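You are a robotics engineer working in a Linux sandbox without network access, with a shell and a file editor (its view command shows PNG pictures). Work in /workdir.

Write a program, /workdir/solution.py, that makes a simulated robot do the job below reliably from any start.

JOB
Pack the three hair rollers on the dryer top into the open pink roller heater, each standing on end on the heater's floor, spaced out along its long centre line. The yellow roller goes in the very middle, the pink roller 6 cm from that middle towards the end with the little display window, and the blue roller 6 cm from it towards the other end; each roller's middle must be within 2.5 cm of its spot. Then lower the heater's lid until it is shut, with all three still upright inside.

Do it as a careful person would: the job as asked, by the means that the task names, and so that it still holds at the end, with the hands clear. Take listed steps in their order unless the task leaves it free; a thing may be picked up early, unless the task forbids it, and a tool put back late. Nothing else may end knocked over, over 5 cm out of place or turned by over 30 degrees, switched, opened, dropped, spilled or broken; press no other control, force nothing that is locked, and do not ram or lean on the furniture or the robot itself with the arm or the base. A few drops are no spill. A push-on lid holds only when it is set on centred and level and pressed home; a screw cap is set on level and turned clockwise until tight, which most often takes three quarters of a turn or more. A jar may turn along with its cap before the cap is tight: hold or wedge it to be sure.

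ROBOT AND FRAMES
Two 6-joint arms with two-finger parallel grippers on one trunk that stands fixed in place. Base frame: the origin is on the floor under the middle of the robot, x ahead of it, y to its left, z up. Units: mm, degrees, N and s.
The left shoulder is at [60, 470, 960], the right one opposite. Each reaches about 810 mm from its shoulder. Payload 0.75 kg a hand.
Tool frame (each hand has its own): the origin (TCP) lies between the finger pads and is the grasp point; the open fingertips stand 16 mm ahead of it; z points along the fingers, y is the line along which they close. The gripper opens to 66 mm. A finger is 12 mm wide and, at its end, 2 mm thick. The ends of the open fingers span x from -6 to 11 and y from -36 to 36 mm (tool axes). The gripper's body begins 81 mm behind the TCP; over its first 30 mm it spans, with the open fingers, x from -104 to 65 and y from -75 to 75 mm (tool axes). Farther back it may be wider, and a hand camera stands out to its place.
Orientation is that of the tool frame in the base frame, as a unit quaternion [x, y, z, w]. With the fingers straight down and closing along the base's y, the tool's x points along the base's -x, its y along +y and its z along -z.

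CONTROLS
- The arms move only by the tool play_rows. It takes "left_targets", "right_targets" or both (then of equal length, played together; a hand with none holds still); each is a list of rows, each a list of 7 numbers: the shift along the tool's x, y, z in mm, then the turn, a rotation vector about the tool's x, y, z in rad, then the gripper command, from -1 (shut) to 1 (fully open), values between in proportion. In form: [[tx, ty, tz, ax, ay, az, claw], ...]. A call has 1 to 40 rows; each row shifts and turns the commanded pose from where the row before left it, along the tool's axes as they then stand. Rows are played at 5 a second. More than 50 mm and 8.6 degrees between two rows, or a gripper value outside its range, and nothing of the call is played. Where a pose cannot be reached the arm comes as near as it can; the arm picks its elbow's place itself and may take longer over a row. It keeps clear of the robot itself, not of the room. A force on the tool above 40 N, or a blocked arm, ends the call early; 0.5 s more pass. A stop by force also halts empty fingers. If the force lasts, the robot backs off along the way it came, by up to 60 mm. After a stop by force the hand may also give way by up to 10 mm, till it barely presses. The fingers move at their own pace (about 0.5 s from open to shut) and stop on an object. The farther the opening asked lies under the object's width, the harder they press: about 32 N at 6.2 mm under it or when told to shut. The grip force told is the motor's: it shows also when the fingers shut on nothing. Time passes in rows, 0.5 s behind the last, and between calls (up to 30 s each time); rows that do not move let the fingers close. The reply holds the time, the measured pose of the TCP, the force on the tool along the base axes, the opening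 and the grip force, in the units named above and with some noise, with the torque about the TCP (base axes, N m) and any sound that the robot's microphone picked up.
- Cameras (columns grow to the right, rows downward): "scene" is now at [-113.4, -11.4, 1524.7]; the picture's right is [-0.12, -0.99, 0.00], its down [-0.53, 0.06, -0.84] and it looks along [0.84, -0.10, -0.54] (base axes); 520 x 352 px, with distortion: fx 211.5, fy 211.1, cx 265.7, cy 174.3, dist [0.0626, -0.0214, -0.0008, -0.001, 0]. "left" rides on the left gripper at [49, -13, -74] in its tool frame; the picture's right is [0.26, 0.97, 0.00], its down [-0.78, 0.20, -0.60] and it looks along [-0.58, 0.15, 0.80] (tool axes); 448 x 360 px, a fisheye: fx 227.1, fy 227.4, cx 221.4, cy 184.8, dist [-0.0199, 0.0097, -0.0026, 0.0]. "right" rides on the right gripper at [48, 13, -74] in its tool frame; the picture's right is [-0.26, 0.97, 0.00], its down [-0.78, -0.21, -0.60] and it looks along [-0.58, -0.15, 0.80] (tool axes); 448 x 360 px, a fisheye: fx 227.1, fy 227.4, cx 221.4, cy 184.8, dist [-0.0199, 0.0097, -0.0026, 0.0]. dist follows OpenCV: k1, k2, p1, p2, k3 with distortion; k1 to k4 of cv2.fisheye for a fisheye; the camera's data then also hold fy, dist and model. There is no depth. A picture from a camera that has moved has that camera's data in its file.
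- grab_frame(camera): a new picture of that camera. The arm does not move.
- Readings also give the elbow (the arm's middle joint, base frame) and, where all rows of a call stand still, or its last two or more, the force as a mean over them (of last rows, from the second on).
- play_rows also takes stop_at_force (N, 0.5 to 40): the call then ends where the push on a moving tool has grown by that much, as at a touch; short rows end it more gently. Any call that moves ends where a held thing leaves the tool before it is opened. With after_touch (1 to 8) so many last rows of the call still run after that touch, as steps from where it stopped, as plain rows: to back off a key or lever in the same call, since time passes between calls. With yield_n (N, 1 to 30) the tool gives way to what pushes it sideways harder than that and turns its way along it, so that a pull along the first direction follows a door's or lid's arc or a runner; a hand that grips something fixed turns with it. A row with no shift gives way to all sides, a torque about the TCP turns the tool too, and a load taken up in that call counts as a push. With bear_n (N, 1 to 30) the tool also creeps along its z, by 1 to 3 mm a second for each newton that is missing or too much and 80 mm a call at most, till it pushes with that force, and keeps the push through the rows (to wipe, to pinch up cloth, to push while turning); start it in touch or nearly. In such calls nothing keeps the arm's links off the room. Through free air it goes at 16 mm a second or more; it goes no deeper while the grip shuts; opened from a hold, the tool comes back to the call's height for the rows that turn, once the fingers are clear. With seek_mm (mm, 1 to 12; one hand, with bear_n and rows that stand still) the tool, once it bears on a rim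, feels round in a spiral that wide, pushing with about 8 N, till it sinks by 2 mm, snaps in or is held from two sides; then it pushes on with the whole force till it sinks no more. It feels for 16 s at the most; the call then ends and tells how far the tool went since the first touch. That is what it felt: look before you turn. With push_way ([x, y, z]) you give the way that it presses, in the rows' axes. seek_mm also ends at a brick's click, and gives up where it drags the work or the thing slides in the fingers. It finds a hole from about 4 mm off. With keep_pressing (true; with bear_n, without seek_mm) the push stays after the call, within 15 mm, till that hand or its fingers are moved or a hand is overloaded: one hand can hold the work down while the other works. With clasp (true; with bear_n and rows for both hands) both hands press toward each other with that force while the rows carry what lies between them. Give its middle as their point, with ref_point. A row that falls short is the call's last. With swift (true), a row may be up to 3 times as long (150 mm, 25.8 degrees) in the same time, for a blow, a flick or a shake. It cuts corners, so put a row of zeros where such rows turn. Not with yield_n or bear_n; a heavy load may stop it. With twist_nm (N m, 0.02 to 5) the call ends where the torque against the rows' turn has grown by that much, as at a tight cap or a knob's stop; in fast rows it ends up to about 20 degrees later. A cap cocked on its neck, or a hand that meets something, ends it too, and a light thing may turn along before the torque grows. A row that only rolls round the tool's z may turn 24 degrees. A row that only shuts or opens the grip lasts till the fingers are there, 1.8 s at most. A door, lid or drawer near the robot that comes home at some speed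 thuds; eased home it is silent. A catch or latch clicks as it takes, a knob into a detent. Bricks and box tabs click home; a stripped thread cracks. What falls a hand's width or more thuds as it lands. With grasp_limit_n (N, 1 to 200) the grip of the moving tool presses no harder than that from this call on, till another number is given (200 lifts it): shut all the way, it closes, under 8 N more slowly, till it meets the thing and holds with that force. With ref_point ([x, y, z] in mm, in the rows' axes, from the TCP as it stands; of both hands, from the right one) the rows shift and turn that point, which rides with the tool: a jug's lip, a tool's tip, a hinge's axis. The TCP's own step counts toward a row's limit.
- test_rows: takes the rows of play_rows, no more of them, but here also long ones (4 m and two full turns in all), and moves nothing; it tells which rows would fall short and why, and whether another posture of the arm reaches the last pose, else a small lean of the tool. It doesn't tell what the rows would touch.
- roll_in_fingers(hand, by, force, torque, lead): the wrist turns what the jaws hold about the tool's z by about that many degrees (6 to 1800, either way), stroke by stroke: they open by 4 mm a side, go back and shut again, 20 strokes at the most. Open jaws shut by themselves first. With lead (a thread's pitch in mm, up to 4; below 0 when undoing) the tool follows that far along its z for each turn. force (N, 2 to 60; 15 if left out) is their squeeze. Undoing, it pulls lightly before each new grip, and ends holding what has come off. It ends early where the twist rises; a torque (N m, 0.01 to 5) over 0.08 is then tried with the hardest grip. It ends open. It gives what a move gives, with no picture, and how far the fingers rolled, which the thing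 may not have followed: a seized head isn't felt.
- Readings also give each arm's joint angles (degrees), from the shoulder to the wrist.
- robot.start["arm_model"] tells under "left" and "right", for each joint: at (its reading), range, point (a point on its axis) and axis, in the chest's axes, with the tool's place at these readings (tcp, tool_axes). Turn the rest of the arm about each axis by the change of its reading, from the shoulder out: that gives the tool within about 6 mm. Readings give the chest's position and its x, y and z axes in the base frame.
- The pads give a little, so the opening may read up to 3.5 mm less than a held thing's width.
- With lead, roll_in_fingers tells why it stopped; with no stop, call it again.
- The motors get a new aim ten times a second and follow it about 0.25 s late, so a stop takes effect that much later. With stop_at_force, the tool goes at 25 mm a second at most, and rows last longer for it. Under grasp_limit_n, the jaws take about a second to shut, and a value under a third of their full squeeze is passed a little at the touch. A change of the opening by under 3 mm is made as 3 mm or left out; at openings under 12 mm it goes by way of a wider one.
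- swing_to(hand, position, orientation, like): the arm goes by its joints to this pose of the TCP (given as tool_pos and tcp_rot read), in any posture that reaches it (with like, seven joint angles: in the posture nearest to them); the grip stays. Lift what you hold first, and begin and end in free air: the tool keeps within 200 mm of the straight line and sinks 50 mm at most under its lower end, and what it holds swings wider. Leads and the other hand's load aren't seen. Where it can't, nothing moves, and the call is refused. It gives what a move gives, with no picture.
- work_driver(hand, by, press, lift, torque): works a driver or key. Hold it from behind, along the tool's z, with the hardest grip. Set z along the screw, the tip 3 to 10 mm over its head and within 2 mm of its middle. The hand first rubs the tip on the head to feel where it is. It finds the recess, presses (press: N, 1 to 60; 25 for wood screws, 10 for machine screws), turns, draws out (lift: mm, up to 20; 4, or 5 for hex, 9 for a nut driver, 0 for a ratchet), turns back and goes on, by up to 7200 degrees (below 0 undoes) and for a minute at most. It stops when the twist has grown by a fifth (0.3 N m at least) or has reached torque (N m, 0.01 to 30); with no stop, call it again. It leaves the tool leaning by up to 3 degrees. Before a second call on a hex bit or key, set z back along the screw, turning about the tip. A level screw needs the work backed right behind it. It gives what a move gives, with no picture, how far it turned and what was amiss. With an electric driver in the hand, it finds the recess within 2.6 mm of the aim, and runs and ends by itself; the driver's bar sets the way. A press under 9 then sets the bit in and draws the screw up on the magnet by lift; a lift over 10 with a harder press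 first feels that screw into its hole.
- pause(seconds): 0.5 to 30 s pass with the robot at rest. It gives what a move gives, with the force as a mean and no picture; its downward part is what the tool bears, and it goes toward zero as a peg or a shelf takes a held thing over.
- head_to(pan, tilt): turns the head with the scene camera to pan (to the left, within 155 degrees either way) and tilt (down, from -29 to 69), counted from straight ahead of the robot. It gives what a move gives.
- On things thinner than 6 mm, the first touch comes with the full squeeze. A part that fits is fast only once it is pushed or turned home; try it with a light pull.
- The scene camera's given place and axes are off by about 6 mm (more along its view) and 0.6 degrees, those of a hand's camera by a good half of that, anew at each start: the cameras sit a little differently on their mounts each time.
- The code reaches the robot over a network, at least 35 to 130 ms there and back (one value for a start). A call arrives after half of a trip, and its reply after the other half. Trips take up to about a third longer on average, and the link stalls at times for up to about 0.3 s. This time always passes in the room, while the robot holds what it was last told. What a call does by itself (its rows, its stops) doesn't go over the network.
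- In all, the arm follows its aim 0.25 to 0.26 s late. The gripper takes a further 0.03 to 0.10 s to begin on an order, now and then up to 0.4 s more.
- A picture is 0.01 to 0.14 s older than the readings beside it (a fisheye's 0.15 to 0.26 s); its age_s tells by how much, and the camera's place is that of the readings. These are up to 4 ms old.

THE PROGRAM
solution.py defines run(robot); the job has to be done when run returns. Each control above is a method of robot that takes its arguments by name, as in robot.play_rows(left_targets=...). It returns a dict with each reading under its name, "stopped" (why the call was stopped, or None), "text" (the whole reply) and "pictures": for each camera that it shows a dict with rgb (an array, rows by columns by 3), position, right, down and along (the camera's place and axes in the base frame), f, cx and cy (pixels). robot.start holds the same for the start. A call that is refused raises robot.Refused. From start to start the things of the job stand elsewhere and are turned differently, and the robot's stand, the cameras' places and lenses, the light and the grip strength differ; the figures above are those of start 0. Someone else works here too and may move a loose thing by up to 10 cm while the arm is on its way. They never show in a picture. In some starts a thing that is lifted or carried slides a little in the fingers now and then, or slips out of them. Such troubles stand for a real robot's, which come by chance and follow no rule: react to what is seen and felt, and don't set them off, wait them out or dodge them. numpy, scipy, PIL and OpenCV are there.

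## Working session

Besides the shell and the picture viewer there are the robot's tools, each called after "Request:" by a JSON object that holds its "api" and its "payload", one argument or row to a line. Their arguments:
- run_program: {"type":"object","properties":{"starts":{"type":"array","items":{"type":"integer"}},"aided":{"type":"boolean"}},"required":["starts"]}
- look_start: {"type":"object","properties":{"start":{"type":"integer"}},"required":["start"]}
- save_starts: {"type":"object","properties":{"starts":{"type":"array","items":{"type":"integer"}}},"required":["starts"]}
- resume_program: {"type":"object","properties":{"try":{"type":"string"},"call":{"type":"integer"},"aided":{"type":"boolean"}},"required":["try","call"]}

Start 0 reads:
time: 0.0
left_tool_pos: [300.2, 469.6, 1157.6]
left_tcp_rot: [-0.001, 1.0, 0.001, -0.005]
left_contact_force: [-0.4, -0.5, -1.1]
left_moment: [0.01, -0.05, -0.03]
left_finger_gap: 66.0
left_grip_force: 0.0
left_joint angles: [0.1, -19.3, 0.0, 90.9, -0.1, 108.9, 0.1]
left_elbow: [17.1, 470.0, 1263.0]
right_tool_pos: [300.2, -469.8, 1157.1]
right_tcp_rot: [0.001, 1.0, 0.001, -0.005]
right_contact_force: [0.5, -0.9, 0.4]
right_moment: [-0.01, -0.06, -0.06]
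right_finger_gap: 66.0
right_grip_force: 0.1
right_joint angles: [0.0, -19.3, 0.0, 91.0, 0.1, 108.9, 0.1]
right_elbow: [17.0, -470.0, 1263.2]
chest position: [0.1, 0.0, 960.1]
chest axes: [[1.0, 0.0, 0.0], [0.0, 1.0, 0.0], [0.0, 0.0, 1.0]]
head pan, tilt: [-6.9, 32.4]
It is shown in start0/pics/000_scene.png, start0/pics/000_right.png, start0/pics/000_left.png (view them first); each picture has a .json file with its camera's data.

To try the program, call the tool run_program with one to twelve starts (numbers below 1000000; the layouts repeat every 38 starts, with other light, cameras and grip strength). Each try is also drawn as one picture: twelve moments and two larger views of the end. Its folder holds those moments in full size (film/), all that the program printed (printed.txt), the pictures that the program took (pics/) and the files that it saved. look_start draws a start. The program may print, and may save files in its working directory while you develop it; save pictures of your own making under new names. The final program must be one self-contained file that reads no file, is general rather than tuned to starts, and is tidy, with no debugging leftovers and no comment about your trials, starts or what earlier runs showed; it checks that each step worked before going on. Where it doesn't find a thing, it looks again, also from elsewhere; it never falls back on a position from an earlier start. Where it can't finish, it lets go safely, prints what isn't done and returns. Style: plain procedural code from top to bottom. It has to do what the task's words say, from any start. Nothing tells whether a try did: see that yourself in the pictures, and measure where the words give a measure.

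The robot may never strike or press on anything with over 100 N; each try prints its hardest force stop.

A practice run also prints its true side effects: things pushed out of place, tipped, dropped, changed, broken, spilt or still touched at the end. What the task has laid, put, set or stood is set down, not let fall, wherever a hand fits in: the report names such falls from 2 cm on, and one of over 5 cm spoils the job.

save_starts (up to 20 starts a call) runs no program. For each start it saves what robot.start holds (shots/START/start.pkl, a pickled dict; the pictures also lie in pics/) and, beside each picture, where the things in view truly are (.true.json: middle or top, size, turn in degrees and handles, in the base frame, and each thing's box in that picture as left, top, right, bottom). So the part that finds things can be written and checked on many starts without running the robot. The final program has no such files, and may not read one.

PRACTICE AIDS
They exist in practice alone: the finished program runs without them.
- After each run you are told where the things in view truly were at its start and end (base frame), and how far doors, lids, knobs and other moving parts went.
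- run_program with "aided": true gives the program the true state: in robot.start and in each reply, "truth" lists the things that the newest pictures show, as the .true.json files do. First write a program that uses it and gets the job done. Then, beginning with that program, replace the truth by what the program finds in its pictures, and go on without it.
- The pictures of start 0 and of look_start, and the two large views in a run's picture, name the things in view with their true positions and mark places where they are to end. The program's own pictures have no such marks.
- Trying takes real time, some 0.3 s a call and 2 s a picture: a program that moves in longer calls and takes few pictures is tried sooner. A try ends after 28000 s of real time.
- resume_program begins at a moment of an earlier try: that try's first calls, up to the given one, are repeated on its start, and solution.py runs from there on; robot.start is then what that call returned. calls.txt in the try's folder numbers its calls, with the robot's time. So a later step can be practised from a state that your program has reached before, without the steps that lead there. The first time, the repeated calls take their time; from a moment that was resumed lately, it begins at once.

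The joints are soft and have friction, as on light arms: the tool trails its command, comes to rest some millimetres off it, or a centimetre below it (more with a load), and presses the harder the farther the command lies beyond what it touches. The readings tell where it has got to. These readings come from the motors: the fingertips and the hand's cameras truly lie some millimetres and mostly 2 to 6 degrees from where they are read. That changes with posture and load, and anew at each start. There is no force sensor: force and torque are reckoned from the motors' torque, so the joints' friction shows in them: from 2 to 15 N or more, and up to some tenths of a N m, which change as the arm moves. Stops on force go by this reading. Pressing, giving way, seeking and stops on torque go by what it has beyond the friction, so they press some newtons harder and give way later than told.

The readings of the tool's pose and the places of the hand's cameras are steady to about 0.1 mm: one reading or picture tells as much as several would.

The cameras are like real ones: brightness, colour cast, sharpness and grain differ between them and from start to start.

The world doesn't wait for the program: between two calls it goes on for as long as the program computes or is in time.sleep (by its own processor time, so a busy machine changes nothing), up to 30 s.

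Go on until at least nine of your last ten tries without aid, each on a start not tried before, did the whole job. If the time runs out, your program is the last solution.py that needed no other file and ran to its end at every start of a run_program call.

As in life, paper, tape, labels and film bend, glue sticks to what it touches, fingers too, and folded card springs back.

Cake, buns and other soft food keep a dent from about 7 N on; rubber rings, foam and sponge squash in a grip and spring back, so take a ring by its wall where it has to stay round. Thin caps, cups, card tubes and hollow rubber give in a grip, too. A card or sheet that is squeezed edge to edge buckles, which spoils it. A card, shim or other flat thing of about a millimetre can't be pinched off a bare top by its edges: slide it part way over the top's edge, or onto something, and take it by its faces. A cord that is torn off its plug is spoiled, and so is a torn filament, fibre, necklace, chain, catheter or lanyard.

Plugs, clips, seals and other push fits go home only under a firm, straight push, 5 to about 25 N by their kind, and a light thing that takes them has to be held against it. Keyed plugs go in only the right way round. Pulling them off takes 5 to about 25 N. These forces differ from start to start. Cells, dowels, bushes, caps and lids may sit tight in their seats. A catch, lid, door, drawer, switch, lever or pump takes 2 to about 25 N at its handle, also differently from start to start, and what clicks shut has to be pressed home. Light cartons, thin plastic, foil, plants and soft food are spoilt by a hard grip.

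```bash
cd /workdir; ls -laR . | head -50; cat start0/pics/*.json; nproc; python3 -c "import cv2, scipy, numpy; print(cv2.__version__, scipy.__version__, numpy.__version__)"
```

```text
.:
total 16
drwxr-xr-x  4 agent agent 4096 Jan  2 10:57 .
drwxr-xr-x 22 root  root  4096 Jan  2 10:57 ..
drwxr-xr-x  2 agent agent 4096 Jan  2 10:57 pics
drwxr-xr-x  3 agent agent 4096 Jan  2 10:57 start0

./pics:
total 8
drwxr-xr-x 2 agent agent 4096 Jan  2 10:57 .
drwxr-xr-x 4 agent agent 4096 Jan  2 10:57 ..

./start0:
total 12
drwxr-xr-x 3 agent agent 4096 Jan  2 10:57 .
drwxr-xr-x 4 agent agent 4096 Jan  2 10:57 ..
drwxr-xr-x 2 agent agent 4096 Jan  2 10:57 pics

./start0/pics:
total 732
drwxr-xr-x 2 agent agent   4096 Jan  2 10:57 .
drwxr-xr-x 3 agent agent   4096 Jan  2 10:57 ..
-rw-r--r-- 1 agent agent    267 Jan  1  1970 000_left.json
-rw-r--r-- 1 agent agent 245013 Jan  1  1970 000_left.png
-rw-r--r-- 1 agent agent    272 Jan  1  1970 000_right.json
-rw-r--r-- 1 agent agent 244844 Jan  1  1970 000_right.png
-rw-r--r-- 1 agent agent    275 Jan  1  1970 000_scene.json
-rw-r--r-- 1 agent agent 236799 Jan  1  1970 000_scene.png
{"position": [253.2, 456.5, 1232.1], "right": [-0.2565, 0.9665, 0.0047], "down": [0.7811, 0.2045, 0.59], "along": [0.5693, 0.155, -0.8074], "f": 227.1, "cx": 221.4, "cy": 184.8, "fy": 227.4, "dist": [-0.0199, 0.0097, -0.0026, 0.0], "model": "fisheye", "age_s": 0.223}{"position": [252.8, -456.8, 1231.6], "right": [0.2584, 0.9661, -0.0007], "down": [0.7817, -0.2087, 0.5877], "along": [0.5676, -0.1525, -0.809], "f": 227.1, "cx": 221.4, "cy": 184.8, "fy": 227.4, "dist": [-0.0199, 0.0097, -0.0026, 0.0], "model": "fisheye", "age_s": 0.203}{"position": [-113.4, -11.4, 1524.7], "right": [-0.1204, -0.9927, 0.0], "down": [-0.5322, 0.0646, -0.8441], "along": [0.838, -0.1016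, -0.5361], "f": 211.5, "cx": 265.7, "cy": 174.3, "fy": 211.1, "dist": [0.0626, -0.0214, -0.0008, -0.001, 0], "model": "radial", "age_s": 0.03}2
4.12.0 1.16.1 2.3.5
```

View /workdir/start0/pics/000_scene.png

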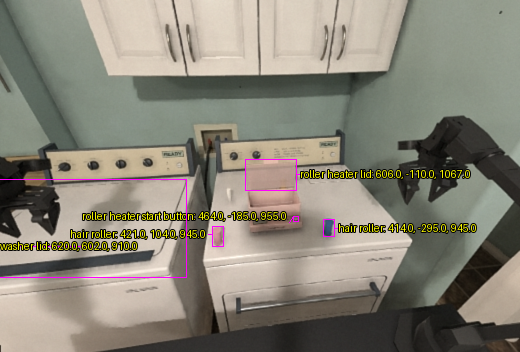

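View /workdir/start0/pics/000_right.png

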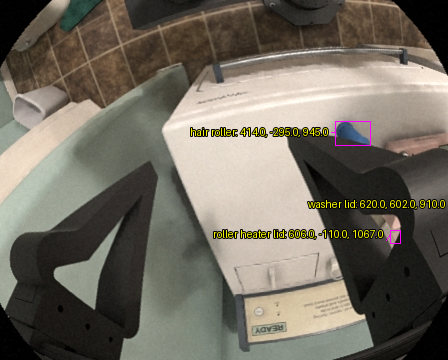

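View /workdir/start0/pics/000_left.png

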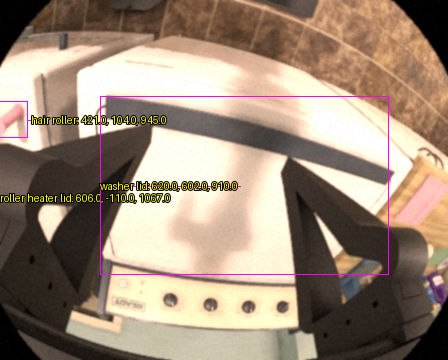

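Request:
{"api": "save_starts", "payload": {
  "starts": [0,1,2,3,4,5,6,7,8,9,10,11,12,13,14,15,16,17,18,19]
}}

```text
shots/0: start.pkl, pics/000_scene.true.json, pics/000_right.true.json, pics/000_left.true.json
shots/1: start.pkl, pics/000_scene.true.json, pics/000_right.true.json, pics/000_left.true.json
shots/2: start.pkl, pics/000_scene.true.json, pics/000_right.true.json, pics/000_left.true.json
shots/3: start.pkl, pics/000_scene.true.json, pics/000_right.true.json, pics/000_left.true.json
shots/4: start.pkl, pics/000_scene.true.json, pics/000_right.true.json, pics/000_left.true.json
shots/5: start.pkl, pics/000_scene.true.json, pics/000_right.true.json, pics/000_left.true.json
shots/6: start.pkl, pics/000_scene.true.json, pics/000_right.true.json, pics/000_left.true.json
shots/7: start.pkl, pics/000_scene.true.json, pics/000_right.true.json, pics/000_left.true.json
shots/8: start.pkl, pics/000_scene.true.json, pics/000_right.true.json, pics/000_left.true.json
shots/9: start.pkl, pics/000_scene.true.json, pics/000_right.true.json, pics/000_left.true.json
shots/10: start.pkl, pics/000_scene.true.json, pics/000_right.true.json, pics/000_left.true.json
shots/11: start.pkl, pics/000_scene.true.json, pics/000_right.true.json, pics/000_left.true.json
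shots/12: start.pkl, pics/000_scene.true.json, pics/000_right.true.json, pics/000_left.true.json
shots/13: start.pkl, pics/000_scene.true.json, pics/000_right.true.json, pics/000_left.true.json
shots/14: start.pkl, pics/000_scene.true.json, pics/000_right.true.json, pics/000_left.true.json
shots/15: start.pkl, pics/000_scene.true.json, pics/000_right.true.json, pics/000_left.true.json
shots/16: start.pkl, pics/000_scene.true.json, pics/000_right.true.json, pics/000_left.true.json
shots/17: start.pkl, pics/000_scene.true.json, pics/000_right.true.json, pics/000_left.true.json
shots/18: start.pkl, pics/000_scene.true.json, pics/000_right.true.json, pics/000_left.true.json
shots/19: start.pkl, pics/000_scene.true.json, pics/000_right.true.json, pics/000_left.true.json
```

Request:
{"api": "look_start", "payload": {
  "start": 1
}}

```text
time: 0.0
left_tool_pos: [300.0, 469.9, 1157.4]
left_tcp_rot: [-0.001, 1.0, 0.001, -0.005]
left_contact_force: [0.7, 0.1, 0.2]
left_moment: [-0.02, -0.01, 0.02]
left_finger_gap: 66.0
left_grip_force: 0.1
left_joint angles: [0.1, -19.3, 0.0, 91.0, -0.1, 108.9, 0.1]
left_elbow: [17.0, 470.0, 1262.9]
right_tool_pos: [300.2, -469.3, 1157.8]
right_tcp_rot: [-0.003, 1.0, 0.001, -0.003]
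right_contact_force: [-0.7, -0.6, -0.2]
right_moment: [-0.04, 0.01, -0.01]
right_finger_gap: 66.0
right_grip_force: 0.1
right_joint angles: [0.1, -19.3, 0.0, 90.8, 0.1, 108.9, -0.2]
right_elbow: [17.1, -470.0, 1262.9]
chest position: [0.1, 0.0, 960.0]
chest axes: [[1.0, 0.0, 0.0], [0.0, 1.0, 0.0], [0.0, 0.0, 1.0]]
head pan, tilt: [-16.8, 32.4]
pictures: runs/002_start1/pics/000_scene.png, runs/002_start1/pics/000_right.png, runs/002_start1/pics/000_left.png
```

Request:
{"api": "save_starts", "payload": {
  "starts": [20,21,22,23,24,25,26,27,28,29,30,31,32,33,34,35,36,37]
}}

```text
shots/20: start.pkl, pics/000_scene.true.json, pics/000_right.true.json, pics/000_left.true.json
shots/21: start.pkl, pics/000_scene.true.json, pics/000_right.true.json, pics/000_left.true.json
shots/22: start.pkl, pics/000_scene.true.json, pics/000_right.true.json, pics/000_left.true.json
shots/23: start.pkl, pics/000_scene.true.json, pics/000_right.true.json, pics/000_left.true.json
shots/24: start.pkl, pics/000_scene.true.json, pics/000_right.true.json, pics/000_left.true.json
shots/25: start.pkl, pics/000_scene.true.json, pics/000_right.true.json, pics/000_left.true.json
shots/26: start.pkl, pics/000_scene.true.json, pics/000_right.true.json, pics/000_left.true.json
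shots/27: start.pkl, pics/000_scene.true.json, pics/000_right.true.json, pics/000_left.true.json
shots/28: start.pkl, pics/000_scene.true.json, pics/000_right.true.json, pics/000_left.true.json
shots/29: start.pkl, pics/000_scene.true.json, pics/000_right.true.json, pics/000_left.true.json
shots/30: start.pkl, pics/000_scene.true.json, pics/000_right.true.json, pics/000_left.true.json
shots/31: start.pkl, pics/000_scene.true.json, pics/000_right.true.json, pics/000_left.true.json
shots/32: start.pkl, pics/000_scene.true.json, pics/000_right.true.json, pics/000_left.true.json
shots/33: start.pkl, pics/000_scene.true.json, pics/000_right.true.json, pics/000_left.true.json
shots/34: start.pkl, pics/000_scene.true.json, pics/000_right.true.json, pics/000_left.true.json
shots/35: start.pkl, pics/000_scene.true.json, pics/000_right.true.json, pics/000_left.true.json
shots/36: start.pkl, pics/000_scene.true.json, pics/000_right.true.json, pics/000_left.true.json
shots/37: start.pkl, pics/000_scene.true.json, pics/000_right.true.json, pics/000_left.true.json
```

```bash
cd /workdir; ls shots/0 shots/0/pics; for f in shots/0/pics/*.true.json; do echo $f; cat $f; echo; done; python3 -c "
import pickle
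d=pickle.load(open('shots/0/start.pkl','rb'))
for k,v in d.items():
    if k=='pictures':
        for c,p in v.items(): print(c,{a:(b if a!='rgb' else b.shape) for a,b in p.items()})
    else: print(k,v)
"
```

```text
shots/0:
pics
start.pkl

shots/0/pics:
000_left.json
000_left.png
000_left.true.json
000_right.json
000_right.png
000_right.true.json
000_scene.json
000_scene.png
000_scene.true.json
shots/0/pics/000_left.true.json
{"time_s": 0.0, "things": [{"name": "hair roller", "centre": [421.0, 104.0, 945.0], "size": [32.0, 30.0, 60.0], "yaw": 24.0, "tilt": 0, "foot_top_z": [915.0, 975.0], "box": [-8, 101, 27, 137]}, {"name": "hair roller", "centre": [414.0, -295.0, 945.0], "size": [32.0, 30.0, 60.0], "yaw": -48.0, "tilt": 0, "foot_top_z": [915.0, 975.0]}, {"name": "roller heater lid", "centre": [606.0, -110.0, 1067.0], "handles": [[617.0, -110.0, 1127.0]], "moves": "turns", "axis": [0.0, 1.0, 0.0], "pivot": [595.0, -110.0, 1009.0], "now": 100.0, "shut_open": [0.0, 100.0], "box": [-32, 189, -25, 211]}, {"name": "roller heater start button", "centre": [464.0, -185.0, 955.0], "handles": [[464.0, -185.0, 958.0]], "moves": "slides", "axis": [0.0, 0.0, -1.0], "now": -0.0, "shut_open": [0.0, 3.0]}, {"name": "washer lid", "centre": [620.0, 602.0, 910.0], "handles": [[376.0, 602.0, 920.0]], "moves": "turns", "axis": [0.0, 1.0, 0.0], "pivot": [850.0, 950.0, 916.0], "now": -0.0, "shut_open": [0.0, 100.0], "box": [100, 96, 388, 274]}]}
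shots/0/pics/000_right.true.json
{"time_s": 0.0, "things": [{"name": "hair roller", "centre": [421.0, 104.0, 945.0], "size": [32.0, 30.0, 60.0], "yaw": 24.0, "tilt": 0, "foot_top_z": [915.0, 975.0]}, {"name": "hair roller", "centre": [414.0, -295.0, 945.0], "size": [32.0, 30.0, 60.0], "yaw": -48.0, "tilt": 0, "foot_top_z": [915.0, 975.0], "box": [335, 121, 370, 145]}, {"name": "roller heater lid", "centre": [606.0, -110.0, 1067.0], "handles": [[617.0, -110.0, 1127.0]], "moves": "turns", "axis": [0.0, 1.0, 0.0], "pivot": [595.0, -110.0, 1009.0], "now": 100.0, "shut_open": [0.0, 100.0], "box": [390, 230, 400, 243]}, {"name": "roller heater start button", "centre": [464.0, -185.0, 955.0], "handles": [[464.0, -185.0, 958.0]], "moves": "slides", "axis": [0.0, 0.0, -1.0], "now": -0.0, "shut_open": [0.0, 3.0]}, {"name": "washer lid", "centre": [620.0, 602.0, 910.0], "handles": [[376.0, 602.0, 920.0]], "moves": "turns", "axis": [0.0, 1.0, 0.0], "pivot": [850.0, 950.0, 916.0], "now": -0.0, "shut_open": [0.0, 100.0], "box": [468, 190, 475, 219]}]}
shots/0/pics/000_scene.true.json
{"time_s": 0.0, "things": [{"name": "hair roller", "centre": [421.0, 104.0, 945.0], "size": [32.0, 30.0, 60.0], "yaw": 24.0, "tilt": 0, "foot_top_z": [915.0, 975.0], "box": [212, 226, 223, 246]}, {"name": "hair roller", "centre": [414.0, -295.0, 945.0], "size": [32.0, 30.0, 60.0], "yaw": -48.0, "tilt": 0, "foot_top_z": [915.0, 975.0], "box": [323, 219, 334, 236]}, {"name": "roller heater lid", "centre": [606.0, -110.0, 1067.0], "handles": [[617.0, -110.0, 1127.0]], "moves": "turns", "axis": [0.0, 1.0, 0.0], "pivot": [595.0, -110.0, 1009.0], "now": 100.0, "shut_open": [0.0, 100.0], "box": [245, 159, 296, 190]}, {"name": "roller heater start button", "centre": [464.0, -185.0, 955.0], "handles": [[464.0, -185.0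, 958.0]], "moves": "slides", "axis": [0.0, 0.0, -1.0], "now": -0.0, "shut_open": [0.0, 3.0], "box": [293, 216, 298, 221]}, {"name": "washer lid", "centre": [620.0, 602.0, 910.0], "handles": [[376.0, 602.0, 920.0]], "moves": "turns", "axis": [0.0, 1.0, 0.0], "pivot": [850.0, 950.0, 916.0], "now": -0.0, "shut_open": [0.0, 100.0], "box": [-2, 179, 186, 277]}]}
stopped None
text time: 0.0
left_tool_pos: [300.2, 469.6, 1157.6]
left_tcp_rot: [-0.001, 1.0, 0.001, -0.005]
left_contact_force: [-0.4, -0.5, -1.1]
left_moment: [0.01, -0.05, -0.03]
left_finger_gap: 66.0
left_grip_force: 0.0
left_joint angles: [0.1, -19.3, 0.0, 90.9, -0.1, 108.9, 0.1]
left_elbow: [17.1, 470.0, 1263.0]
right_tool_pos: [300.2, -469.8, 1157.1]
right_tcp_rot: [0.001, 1.0, 0.001, -0.005]
right_contact_force: [0.5, -0.9, 0.4]
right_moment: [-0.01, -0.06, -0.06]
right_finger_gap: 66.0
right_grip_force: 0.1
right_joint angles: [0.0, -19.3, 0.0, 91.0, 0.1, 108.9, 0.1]
right_elbow: [17.0, -470.0, 1263.2]
chest position: [0.1, 0.0, 960.1]
chest axes: [[1.0, 0.0, 0.0], [0.0, 1.0, 0.0], [0.0, 0.0, 1.0]]
head pan, tilt: [-6.9, 32.4]
time 0.0
left_tool_pos [300.2, 469.6, 1157.6]
left_tcp_rot [-0.001, 1.0, 0.001, -0.005]
left_contact_force [-0.4, -0.5, -1.1]
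left_moment [0.01, -0.05, -0.03]
left_finger_gap 66.0
left_grip_force 0.0
left_joint angles [0.1, -19.3, 0.0, 90.9, -0.1, 108.9, 0.1]
left_elbow [17.1, 470.0, 1263.0]
right_tool_pos [300.2, -469.8, 1157.1]
right_tcp_rot [0.001, 1.0, 0.001, -0.005]
right_contact_force [0.5, -0.9, 0.4]
right_moment [-0.01, -0.06, -0.06]
right_finger_gap 66.0
right_grip_force 0.1
right_joint angles [0.0, -19.3, 0.0, 91.0, 0.1, 108.9, 0.1]
right_elbow [17.0, -470.0, 1263.2]
chest position [0.1, 0.0, 960.1]
chest axes [[1.0, 0.0, 0.0], [0.0, 1.0, 0.0], [0.0, 0.0, 1.0]]
head pan, tilt [-6.9, 32.4]
scene {'position': array([-113.4,  -11.4, 1524.7]), 'right': array([-0.1204, -0.9927,  0.    ]), 'down': array([-0.5322,  0.0646, -0.8441]), 'along': array([ 0.838 , -0.1016, -0.5361]), 'f': 211.5, 'cx': 265.7, 'cy': 174.3, 'fy': 211.1, 'dist': array([ 0.0626, -0.0214, -0.0008, -0.001 ,  0.    ]), 'model': 'radial', 'age_s': 0.03, 'rgb': (352, 520, 3)}
right {'position': array([ 252.8, -456.8, 1231.6]), 'right': array([ 2.584e-01,  9.661e-01, -7.000e-04]), 'down': array([ 0.7817, -0.2087,  0.5877]), 'along': array([ 0.5676, -0.1525, -0.809 ]), 'f': 227.1, 'cx': 221.4, 'cy': 184.8, 'fy': 227.4, 'dist': array([-0.0199,  0.0097, -0.0026,  0.    ]), 'model': 'fisheye', 'age_s': 0.203, 'rgb': (360, 448, 3)}
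left {'position': array([ 253.2,  456.5, 1232.1]), 'right': array([-0.2565,  0.9665,  0.0047]), 'down': array([0.7811, 0.2045, 0.59  ]), 'along': array([ 0.5693,  0.155 , -0.8074]), 'f': 227.1, 'cx': 221.4, 'cy': 184.8, 'fy': 227.4, 'dist': array([-0.0199,  0.0097, -0.0026,  0.    ]), 'model': 'fisheye', 'age_s': 0.223, 'rgb': (360, 448, 3)}
arm_model {'left': {'at': [0.14, -19.27, 0.0, 90.93, -0.1, 108.86, 0.12], 'range': [[-175.0, 175.0], [-104.0, 70.0], [0.0, 0.0], [2.0, 178.0], [-175.0, 175.0], [-105.0, 126.0], [-175.0, 175.0]], 'point': [[60.0, 470.0, -48.1], [60.0, 470.0, 0.0], [60.0, 470.0, 0.0], [17.2, 470.1, 302.8], [207.1, 469.6, 365.8], [302.0, 469.4, 397.2], [301.0, 469.6, 292.5]], 'axis': [[0.0, 0.0, -1.0], [0.0025, 1.0, 0.0], [0.0, 0.0, 0.0], [0.0025, 1.0, 0.0], [-0.9492, 0.0024, -0.3146], [0.002, 1.0, 0.0017], [0.0092, -0.0017, 1.0]], 'slides': [False, False, False, False, False, False, False], 'tcp': [300.2, 469.7, 197.5], 'tool_axes': [[-1.0, -0.0009, 0.0084], [-0.0009, 1.0, 0.0017], [-0.0084, 0.0017, -1.0]]}, 'right': {'at': [0.0, -19.26, 0.0, 91.01, 0.08, 108.88, 0.12], 'range': [[-175.0, 175.0], [-104.0, 70.0], [0.0, 0.0], [2.0, 178.0], [-175.0, 175.0], [-105.0, 126.0], [-175.0, 175.0]], 'point': [[60.0, -470.0, -48.0], [60.0, -470.0, 0.0], [60.0, -470.0, 0.0], [17.3, -470.0, 302.9], [207.2, -470.0, 365.5], [302.2, -470.0, 396.8], [301.0, -469.8, 292.1]], 'axis': [[0.0, 0.0, 1.0], [-0.0001, 1.0, 0.0], [0.0, 0.0, 0.0], [-0.0001, 1.0, 0.0], [0.9497, 0.0001, 0.3132], [-0.0005, 1.0, 0.0013], [-0.011, 0.0013, -0.9999]], 'slides': [False, False, False, False, False, False, False], 'tcp': [300.0, -469.7, 197.1], 'tool_axes': [[-0.9999, 0.0024, 0.0102], [0.0024, 1.0, 0.0013], [-0.0102, 0.0013, -0.9999]]}}
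```

View /workdir/runs/002_start1/pics/000_scene.png

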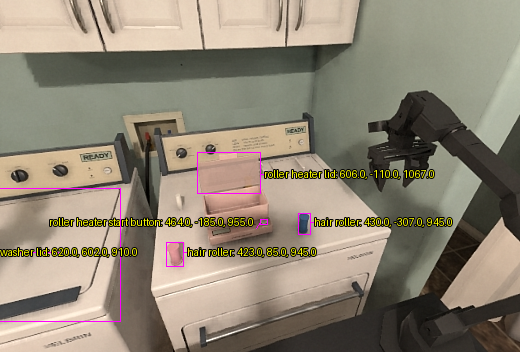

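```bash
cd /workdir; python3 -c "
import json,pickle
for s in range(38):
    t=json.load(open(f'shots/{s}/pics/000_scene.true.json'))['things']
    d=pickle.load(open(f'shots/{s}/start.pkl','rb'))
    p=d['pictures']['scene']
    print(s,[ (x['name'][-8:],x['centre'],x.get('yaw',x.get('axis')), x.get('pivot'),x.get('now')) if 'lid' in x['name'] else (x['name'][-6:],x['centre']) for x in t if 'washer' not in x['name']], p['position'], p['f'], d['head pan, tilt'])
"
```

```text
0 [('roller', [421.0, 104.0, 945.0]), ('roller', [414.0, -295.0, 945.0]), ('ater lid', [606.0, -110.0, 1067.0], [0.0, 1.0, 0.0], [595.0, -110.0, 1009.0], 100.0), ('button', [464.0, -185.0, 955.0])] [-113.4  -11.4 1524.7] 211.5 [-6.9, 32.4]
1 [('roller', [423.0, 85.0, 945.0]), ('roller', [430.0, -307.0, 945.0]), ('ater lid', [606.0, -110.0, 1067.0], [0.0, 1.0, 0.0], [595.0, -110.0, 1009.0], 100.0), ('button', [464.0, -185.0, 955.0])] [-116.6  -27.2 1524.8] 255.5 [-16.8, 32.4]
2 [('roller', [521.0, 118.0, 945.0]), ('roller', [634.0, -236.0, 945.0]), ('roller', [553.0, -300.0, 945.0]), ('ater lid', [606.0, -110.0, 1067.0], [0.0, 1.0, 0.0], [595.0, -110.0, 1009.0], 100.0), ('button', [464.0, -185.0, 955.0])] [-118.4   11.2 1512.3] 196.5 [7.2, 40.2]
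3 [('roller', [508.0, 209.0, 945.0]), ('roller', [393.0, -153.0, 945.0]), ('ater lid', [556.0, 40.0, 1067.0], [0.0, 1.0, 0.0], [545.0, 40.0, 1009.0], 100.0), ('p balm', [600.0, 220.0, 948.0])] [-123.1   23.  1507.6] 200.6 [15.3, 43.2]
4 [('roller', [433.0, 108.0, 945.0]), ('roller', [581.0, -253.0, 945.0]), ('roller', [462.0, -295.0, 945.0]), ('ater lid', [606.0, -110.0, 1067.0], [0.0, 1.0, 0.0], [595.0, -110.0, 1009.0], 100.0), ('button', [464.0, -185.0, 955.0])] [-122.6  -32.7 1514.7] 229.5 [-21.2, 38.7]
5 [('roller', [533.0, 31.0, 945.0]), ('roller', [409.0, -277.0, 945.0]), ('ater lid', [606.0, -110.0, 1067.0], [0.0, 1.0, 0.0], [595.0, -110.0, 1009.0], 100.0), ('button', [464.0, -185.0, 955.0])] [-129.9  -32.9 1502.1] 212.4 [-23.1, 46.9]
6 [('roller', [526.0, 173.0, 945.0]), ('roller', [431.0, -98.0, 945.0]), ('ater lid', [556.0, 40.0, 1067.0], [0.0, 1.0, 0.0], [545.0, 40.0, 1009.0], 100.0), ('p balm', [600.0, 220.0, 948.0])] [-123.9   28.6 1509.4] 246.4 [19.0, 42.1]
7 [('roller', [372.0, 249.0, 945.0]), ('roller', [654.0, -82.0, 945.0]), ('roller', [572.0, -132.0, 945.0]), ('ater lid', [556.0, 40.0, 1067.0], [0.0, 1.0, 0.0], [545.0, 40.0, 1009.0], 100.0), ('p balm', [600.0, 220.0, 948.0])] [-114.3    5.3 1520.5] 252.7 [3.2, 35.0]
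8 [('roller', [357.0, 166.0, 945.0]), ('roller', [589.0, -104.0, 945.0]), ('roller', [455.0, -145.0, 945.0]), ('ater lid', [556.0, 40.0, 1067.0], [0.0, 1.0, 0.0], [545.0, 40.0, 1009.0], 100.0), ('p balm', [600.0, 220.0, 948.0])] [-119.8    4.4 1508.1] 196.1 [2.9, 42.8]
9 [('roller', [430.0, 190.0, 945.0]), ('roller', [656.0, -26.0, 945.0]), ('roller', [531.0, -125.0, 945.0]), ('ater lid', [556.0, 40.0, 1067.0], [0.0, 1.0, 0.0], [545.0, 40.0, 1009.0], 100.0), ('p balm', [600.0, 220.0, 948.0])] [-115.7   26.1 1526.9] 209.0 [16.0, 31.1]
10 [('roller', [506.0, 170.0, 945.0]), ('roller', [639.0, -122.0, 945.0]), ('ater lid', [556.0, 40.0, 1067.0], [0.0, 1.0, 0.0], [545.0, 40.0, 1009.0], 100.0), ('p balm', [600.0, 220.0, 948.0])] [-123.8   13.3 1503. ] 243.9 [9.0, 46.3]
11 [('roller', [472.0, 173.0, 945.0]), ('roller', [572.0, -126.0, 945.0]), ('roller', [397.0, -106.0, 945.0]), ('ater lid', [556.0, 40.0, 1067.0], [0.0, 1.0, 0.0], [545.0, 40.0, 1009.0], 100.0), ('p balm', [600.0, 220.0, 948.0])] [-113.8  -19.2 1527.5] 239.1 [-11.6, 30.7]
12 [('roller', [526.0, 220.0, 945.0]), ('roller', [597.0, -75.0, 945.0]), ('roller', [372.0, -118.0, 945.0]), ('ater lid', [556.0, 40.0, 1067.0], [0.0, 1.0, 0.0], [545.0, 40.0, 1009.0], 100.0), ('p balm', [600.0, 220.0, 948.0])] [-115.2   17.7 1522.4] 202.0 [10.9, 33.8]
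13 [('roller', [389.0, 35.0, 945.0]), ('roller', [614.0, -278.0, 945.0]), ('roller', [529.0, -264.0, 945.0]), ('ater lid', [606.0, -110.0, 1067.0], [0.0, 1.0, 0.0], [595.0, -110.0, 1009.0], 100.0), ('button', [464.0, -185.0, 955.0])] [-123.5   -9.3 1502.5] 211.5 [-6.4, 46.6]
14 [('roller', [399.0, 152.0, 945.0]), ('roller', [585.0, -132.0, 945.0]), ('roller', [431.0, -156.0, 945.0]), ('ater lid', [556.0, -10.0, 1067.0], [0.0, 1.0, 0.0], [545.0, -10.0, 1009.0], 100.0)] [-119.1   20.9 1514.3] 231.6 [13.4, 38.9]
15 [('roller', [385.0, 102.0, 945.0]), ('roller', [659.0, -244.0, 945.0]), ('roller', [477.0, -257.0, 945.0]), ('ater lid', [606.0, -110.0, 1067.0], [0.0, 1.0, 0.0], [595.0, -110.0, 1009.0], 100.0), ('button', [464.0, -185.0, 955.0])] [-121.   -24.6 1512.3] 247.2 [-16.0, 40.1]
16 [('roller', [353.0, 175.0, 945.0]), ('roller', [537.0, -128.0, 945.0]), ('roller', [407.0, -125.0, 945.0]), ('ater lid', [556.0, 40.0, 1067.0], [0.0, 1.0, 0.0], [545.0, 40.0, 1009.0], 100.0), ('p balm', [600.0, 220.0, 948.0])] [-126.6   15.9 1499.3] 210.8 [11.2, 48.8]
17 [('roller', [539.0, 94.0, 945.0]), ('roller', [657.0, -308.0, 945.0]), ('roller', [505.0, -247.0, 945.0]), ('ater lid', [606.0, -110.0, 1067.0], [0.0, 1.0, 0.0], [595.0, -110.0, 1009.0], 100.0), ('button', [464.0, -185.0, 955.0])] [-114.5  -17.8 1524.5] 256.1 [-10.9, 32.6]
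18 [('roller', [469.0, 60.0, 945.0]), ('roller', [544.0, -318.0, 945.0]), ('roller', [463.0, -258.0, 945.0]), ('ater lid', [606.0, -110.0, 1067.0], [0.0, 1.0, 0.0], [595.0, -110.0, 1009.0], 100.0), ('button', [464.0, -185.0, 955.0])] [-118.9    6.  1510.1] 224.6 [3.9, 41.5]
19 [('roller', [532.0, 176.0, 945.0]), ('roller', [602.0, -60.0, 945.0]), ('roller', [399.0, -155.0, 945.0]), ('ater lid', [556.0, 40.0, 1067.0], [0.0, 1.0, 0.0], [545.0, 40.0, 1009.0], 100.0), ('p balm', [600.0, 220.0, 948.0])] [-113.    10.  1525.4] 232.8 [6.0, 32.0]Traceback (most recent call last):
  File "<string>", line 7, in <module>
    print(s,[ (x['name'][-8:],x['centre'],x.get('yaw',x.get('axis')), x.get('pivot'),x.get('now')) if 'lid' in x['name'] else (x['name'][-6:],x['centre']) for x in t if 'washer' not in x['name']], p['position'], p['f'], d['head pan, tilt'])
                                                                                                                                              ~^^^^^^^^^^
KeyError: 'centre'
```

```bash
cd /workdir; mkdir -p tmp; python3 -c "
from PIL import Image
import pickle
ims=[]
for s in range(12):
    d=pickle.load(open(f'shots/{s}/start.pkl','rb'))
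    ims.append(Image.fromarray(d['pictures']['scene']['rgb']))
W=Image.new('RGB',(520*3,352*4))
for i,im in enumerate(ims): W.paste(im,((i%3)*520,(i//3)*352))
W.save('tmp/m.png')
im=ims[0].crop((190,130,370,270)).resize((1260,980),Image.BICUBIC); im.save('tmp/z.png')
"
```

```text
(no output)
```

View /workdir/tmp/m.png

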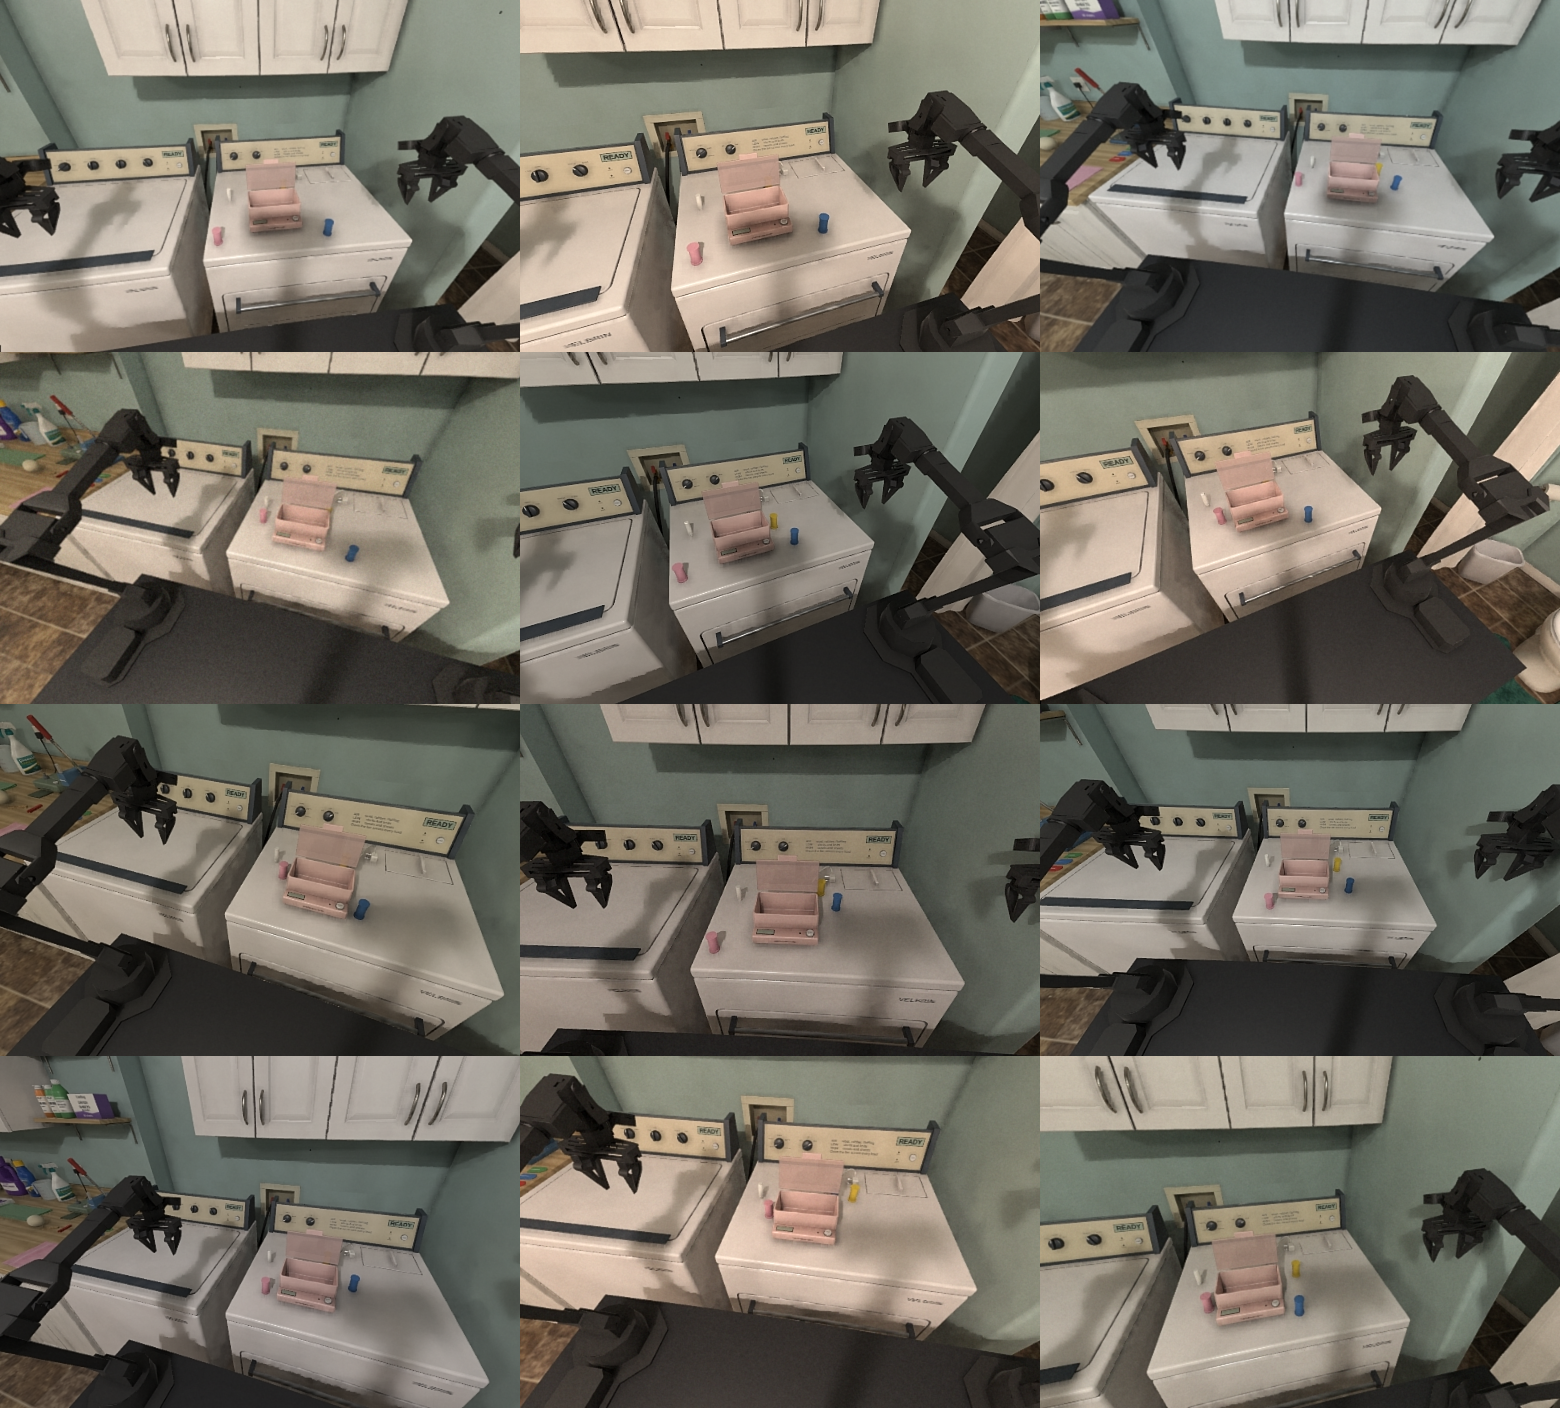

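View /workdir/tmp/z.png

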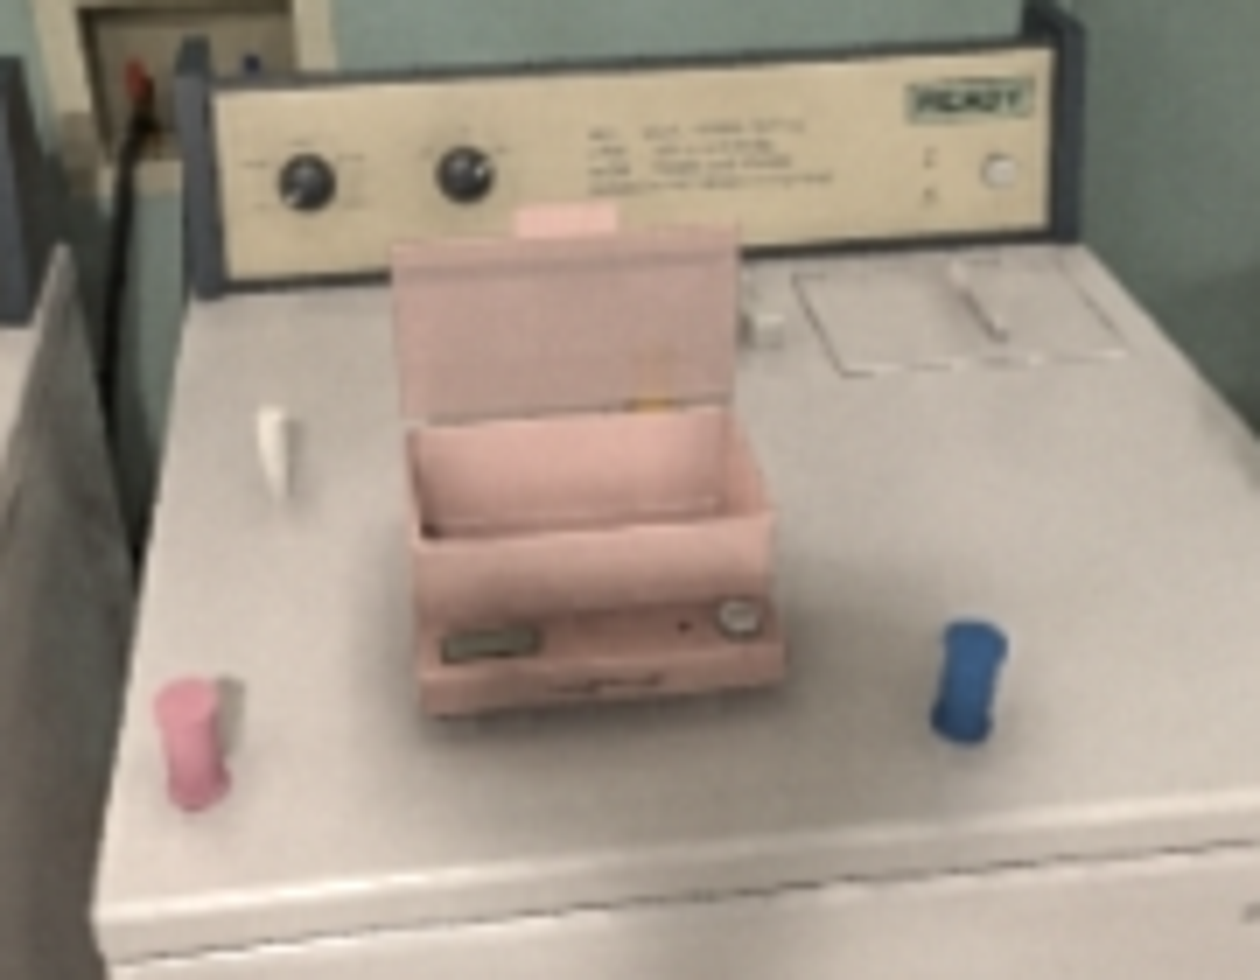

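```bash
cd /workdir; python3 -c "
import json,pickle
names=set()
for s in range(38):
    allt={}
    for c in ('scene','left','right'):
        for x in json.load(open(f'shots/{s}/pics/000_{c}.true.json'))['things']:
            k=x['name']+str(x.get('centre',x.get('top')))
            allt[k]=x; 
            if x['name'] not in names: names.add(x['name']); print('   NEW',x)
    d=pickle.load(open(f'shots/{s}/start.pkl','rb'))
    print(s,[ (x['name'][-6:],[int(v) for v in x.get('centre',x.get('top',[]))][:2]) for x in allt.values() if 'washer' not in x['name']], d['left_tool_pos'], d['right_tool_pos'])
"
python3 -c "
from PIL import Image
import pickle
for n,r in enumerate((range(12,24),range(24,38))):
  ims=[]
  for s in r:
    d=pickle.load(open(f'shots/{s}/start.pkl','rb'))
    ims.append(Image.fromarray(d['pictures']['scene']['rgb']))
  W=Image.new('RGB',(520*3,352*((len(ims)+2)//3)))
  for i,im in enumerate(ims): W.paste(im,((i%3)*520,(i//3)*352))
  W.save(f'tmp/m{n}.png')
"
```

```text
   NEW {'name': 'hair roller', 'centre': [421.0, 104.0, 945.0], 'size': [32.0, 30.0, 60.0], 'yaw': 24.0, 'tilt': 0, 'foot_top_z': [915.0, 975.0], 'box': [212, 226, 223, 246]}
   NEW {'name': 'roller heater lid', 'centre': [606.0, -110.0, 1067.0], 'handles': [[617.0, -110.0, 1127.0]], 'moves': 'turns', 'axis': [0.0, 1.0, 0.0], 'pivot': [595.0, -110.0, 1009.0], 'now': 100.0, 'shut_open': [0.0, 100.0], 'box': [245, 159, 296, 190]}
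   NEW {'name': 'roller heater start button', 'centre': [464.0, -185.0, 955.0], 'handles': [[464.0, -185.0, 958.0]], 'moves': 'slides', 'axis': [0.0, 0.0, -1.0], 'now': -0.0, 'shut_open': [0.0, 3.0], 'box': [293, 216, 298, 221]}
   NEW {'name': 'washer lid', 'centre': [620.0, 602.0, 910.0], 'handles': [[376.0, 602.0, 920.0]], 'moves': 'turns', 'axis': [0.0, 1.0, 0.0], 'pivot': [850.0, 950.0, 916.0], 'now': -0.0, 'shut_open': [0.0, 100.0], 'box': [-2, 179, 186, 277]}
0 [('roller', [421, 104]), ('roller', [414, -295]), ('er lid', [606, -110]), ('button', [464, -185])] [300.2, 469.6, 1157.6] [300.2, -469.8, 1157.1]
1 [('roller', [423, 85]), ('roller', [430, -307]), ('er lid', [606, -110]), ('button', [464, -185])] [300.0, 469.9, 1157.4] [300.2, -469.3, 1157.8]
2 [('roller', [521, 118]), ('roller', [634, -236]), ('roller', [553, -300]), ('er lid', [606, -110]), ('button', [464, -185])] [300.0, 469.9, 1157.5] [300.1, -469.8, 1158.2]
   NEW {'name': 'lip balm', 'centre': [600.0, 220.0, 948.0], 'size': [17.0, 17.0, 66.0], 'yaw': -90.0, 'tilt': 0, 'foot_top_z': [915.0, 981.0], 'box': [265, 144, 268, 157]}
3 [('roller', [508, 209]), ('roller', [393, -153]), ('er lid', [556, 40]), ('p balm', [600, 220])] [300.2, 470.5, 1157.9] [300.1, -470.1, 1157.7]
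4 [('roller', [433, 108]), ('roller', [581, -253]), ('roller', [462, -295]), ('er lid', [606, -110]), ('button', [464, -185])] [299.9, 469.6, 1157.5] [300.4, -470.4, 1157.8]
5 [('roller', [533, 31]), ('roller', [409, -277]), ('er lid', [606, -110]), ('button', [464, -185])] [300.2, 470.4, 1157.3] [300.2, -469.8, 1157.9]
6 [('roller', [526, 173]), ('roller', [431, -98]), ('er lid', [556, 40]), ('p balm', [600, 220])] [299.8, 469.8, 1158.0] [299.8, -469.8, 1157.8]
7 [('roller', [372, 249]), ('roller', [654, -82]), ('roller', [572, -132]), ('er lid', [556, 40]), ('p balm', [600, 220])] [300.1, 470.6, 1157.8] [300.1, -470.5, 1157.4]
8 [('roller', [357, 166]), ('roller', [589, -104]), ('roller', [455, -145]), ('er lid', [556, 40]), ('p balm', [600, 220])] [299.9, 470.1, 1157.4] [300.5, -470.3, 1157.7]
9 [('roller', [430, 190]), ('roller', [656, -26]), ('roller', [531, -125]), ('er lid', [556, 40]), ('p balm', [600, 220])] [300.2, 470.6, 1157.4] [299.9, -469.8, 1157.4]
10 [('roller', [506, 170]), ('roller', [639, -122]), ('er lid', [556, 40]), ('p balm', [600, 220])] [300.3, 469.6, 1158.2] [300.1, -470.3, 1157.4]
11 [('roller', [472, 173]), ('roller', [572, -126]), ('roller', [397, -106]), ('er lid', [556, 40]), ('p balm', [600, 220])] [300.4, 469.8, 1157.4] [300.2, -469.7, 1158.0]
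12 [('roller', [526, 220]), ('roller', [597, -75]), ('roller', [372, -118]), ('er lid', [556, 40]), ('p balm', [600, 220])] [300.3, 470.6, 1157.4] [300.3, -469.7, 1157.9]
13 [('roller', [389, 35]), ('roller', [614, -278]), ('roller', [529, -264]), ('er lid', [606, -110]), ('button', [464, -185])] [300.4, 470.4, 1157.3] [300.3, -470.3, 1157.4]
14 [('roller', [399, 152]), ('roller', [585, -132]), ('roller', [431, -156]), ('er lid', [556, -10])] [300.5, 469.8, 1157.5] [300.2, -470.1, 1157.6]
15 [('roller', [385, 102]), ('roller', [659, -244]), ('roller', [477, -257]), ('er lid', [606, -110]), ('button', [464, -185])] [300.2, 470.3, 1157.5] [300.5, -469.6, 1157.5]
16 [('roller', [353, 175]), ('roller', [537, -128]), ('roller', [407, -125]), ('er lid', [556, 40]), ('p balm', [600, 220])] [300.2, 470.7, 1157.9] [299.9, -470.1, 1157.4]
17 [('roller', [539, 94]), ('roller', [657, -308]), ('roller', [505, -247]), ('er lid', [606, -110]), ('button', [464, -185])] [299.8, 470.3, 1157.2] [300.4, -470.0, 1158.0]
18 [('roller', [469, 60]), ('roller', [544, -318]), ('roller', [463, -258]), ('er lid', [606, -110]), ('button', [464, -185])] [300.3, 469.6, 1157.6] [300.2, -469.8, 1157.5]
19 [('roller', [532, 176]), ('roller', [602, -60]), ('roller', [399, -155]), ('er lid', [556, 40]), ('p balm', [600, 220])] [300.2, 469.6, 1157.4] [300.4, -470.4, 1157.2]
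   NEW {'name': 'roller heater', 'top': [490.0, -160.0, 931.0], 'size': [184.0, 94.0], 'yaw': -90.0}
20 [('roller', [363, 4]), ('heater', [490, -160]), ('roller', [505, -334]), ('er lid', [556, -160]), ('button', [414, -235]), ('heater', [470, -160])] [299.6, 470.3, 1157.7] [299.9, -291.8, 1233.6]
21 [('roller', [374, 129]), ('roller', [588, -106]), ('roller', [410, -182]), ('er lid', [556, -10]), ('button', [414, -85])] [300.6, 469.9, 1157.3] [300.4, -470.2, 1158.1]
22 [('roller', [497, 212]), ('roller', [680, -91]), ('roller', [557, -115]), ('er lid', [556, 40]), ('p balm', [600, 220])] [300.0, 469.6, 1158.1] [300.1, -469.6, 1157.9]
23 [('roller', [601, 144]), ('roller', [628, -100]), ('roller', [527, -138]), ('er lid', [556, 40]), ('p balm', [600, 220])] [300.1, 470.0, 1156.8] [300.1, -470.5, 1157.6]
24 [('roller', [346, 164]), ('roller', [628, -69]), ('roller', [485, -103]), ('er lid', [556, 40]), ('p balm', [600, 220])] [300.2, 470.6, 1156.9] [300.5, -470.2, 1157.3]
25 [('roller', [544, 211]), ('roller', [360, -187]), ('er lid', [556, -10]), ('button', [414, -85])] [300.5, 470.4, 1157.8] [300.1, -470.1, 1158.2]
26 [('roller', [456, 196]), ('roller', [649, -150]), ('roller', [539, -154]), ('er lid', [556, 40]), ('p balm', [600, 220])] [300.0, 470.5, 1157.7] [300.2, -469.8, 1157.4]
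27 [('roller', [533, 238]), ('roller', [560, -137]), ('er lid', [556, 40]), ('p balm', [600, 220])] [300.1, 470.3, 1157.3] [300.2, -469.7, 1157.4]
28 [('roller', [479, 187]), ('roller', [673, -88]), ('roller', [434, -163]), ('er lid', [556, 40]), ('p balm', [600, 220])] [300.4, 469.6, 1157.3] [300.4, -469.8, 1157.5]
29 [('roller', [539, 214]), ('roller', [655, -168]), ('roller', [404, -157]), ('er lid', [556, -10]), ('button', [414, -85])] [299.8, 470.4, 1157.8] [300.4, -469.8, 1157.6]
30 [('roller', [453, 193]), ('roller', [555, -106]), ('roller', [362, -121]), ('er lid', [556, 40]), ('p balm', [600, 220])] [299.9, 470.7, 1157.5] [300.2, -470.4, 1157.7]
31 [('roller', [472, 241]), ('roller', [567, -164]), ('roller', [371, -122]), ('er lid', [556, 40]), ('p balm', [600, 220])] [300.1, 470.0, 1156.6] [299.5, -469.5, 1157.4]
32 [('roller', [447, 50]), ('roller', [647, -162]), ('roller', [449, -308]), ('er lid', [606, -110])] [300.2, 470.2, 1157.3] [299.9, -469.9, 1157.2]
33 [('roller', [446, 98]), ('roller', [658, -191]), ('roller', [493, -311]), ('er lid', [606, -110]), ('button', [464, -185])] [300.3, 470.3, 1157.1] [300.1, -470.3, 1157.7]
34 [('roller', [520, 108]), ('roller', [701, -280]), ('roller', [623, -316]), ('er lid', [606, -110]), ('button', [464, -185])] [300.0, 470.4, 1157.0] [300.2, -470.1, 1157.8]
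35 [('roller', [355, 155]), ('roller', [628, -171]), ('roller', [362, -180]), ('er lid', [556, -10])] [299.9, 470.7, 1156.9] [299.9, -469.6, 1157.7]
36 [('roller', [437, 266]), ('roller', [653, -66]), ('roller', [410, -120]), ('er lid', [556, 40]), ('p balm', [600, 220])] [299.8, 470.9, 1157.2] [300.2, -469.9, 1157.4]
37 [('roller', [380, 130]), ('roller', [608, -159]), ('roller', [439, -156]), ('er lid', [556, -10])] [300.2, 469.4, 1157.6] [300.3, -470.1, 1157.7]
```

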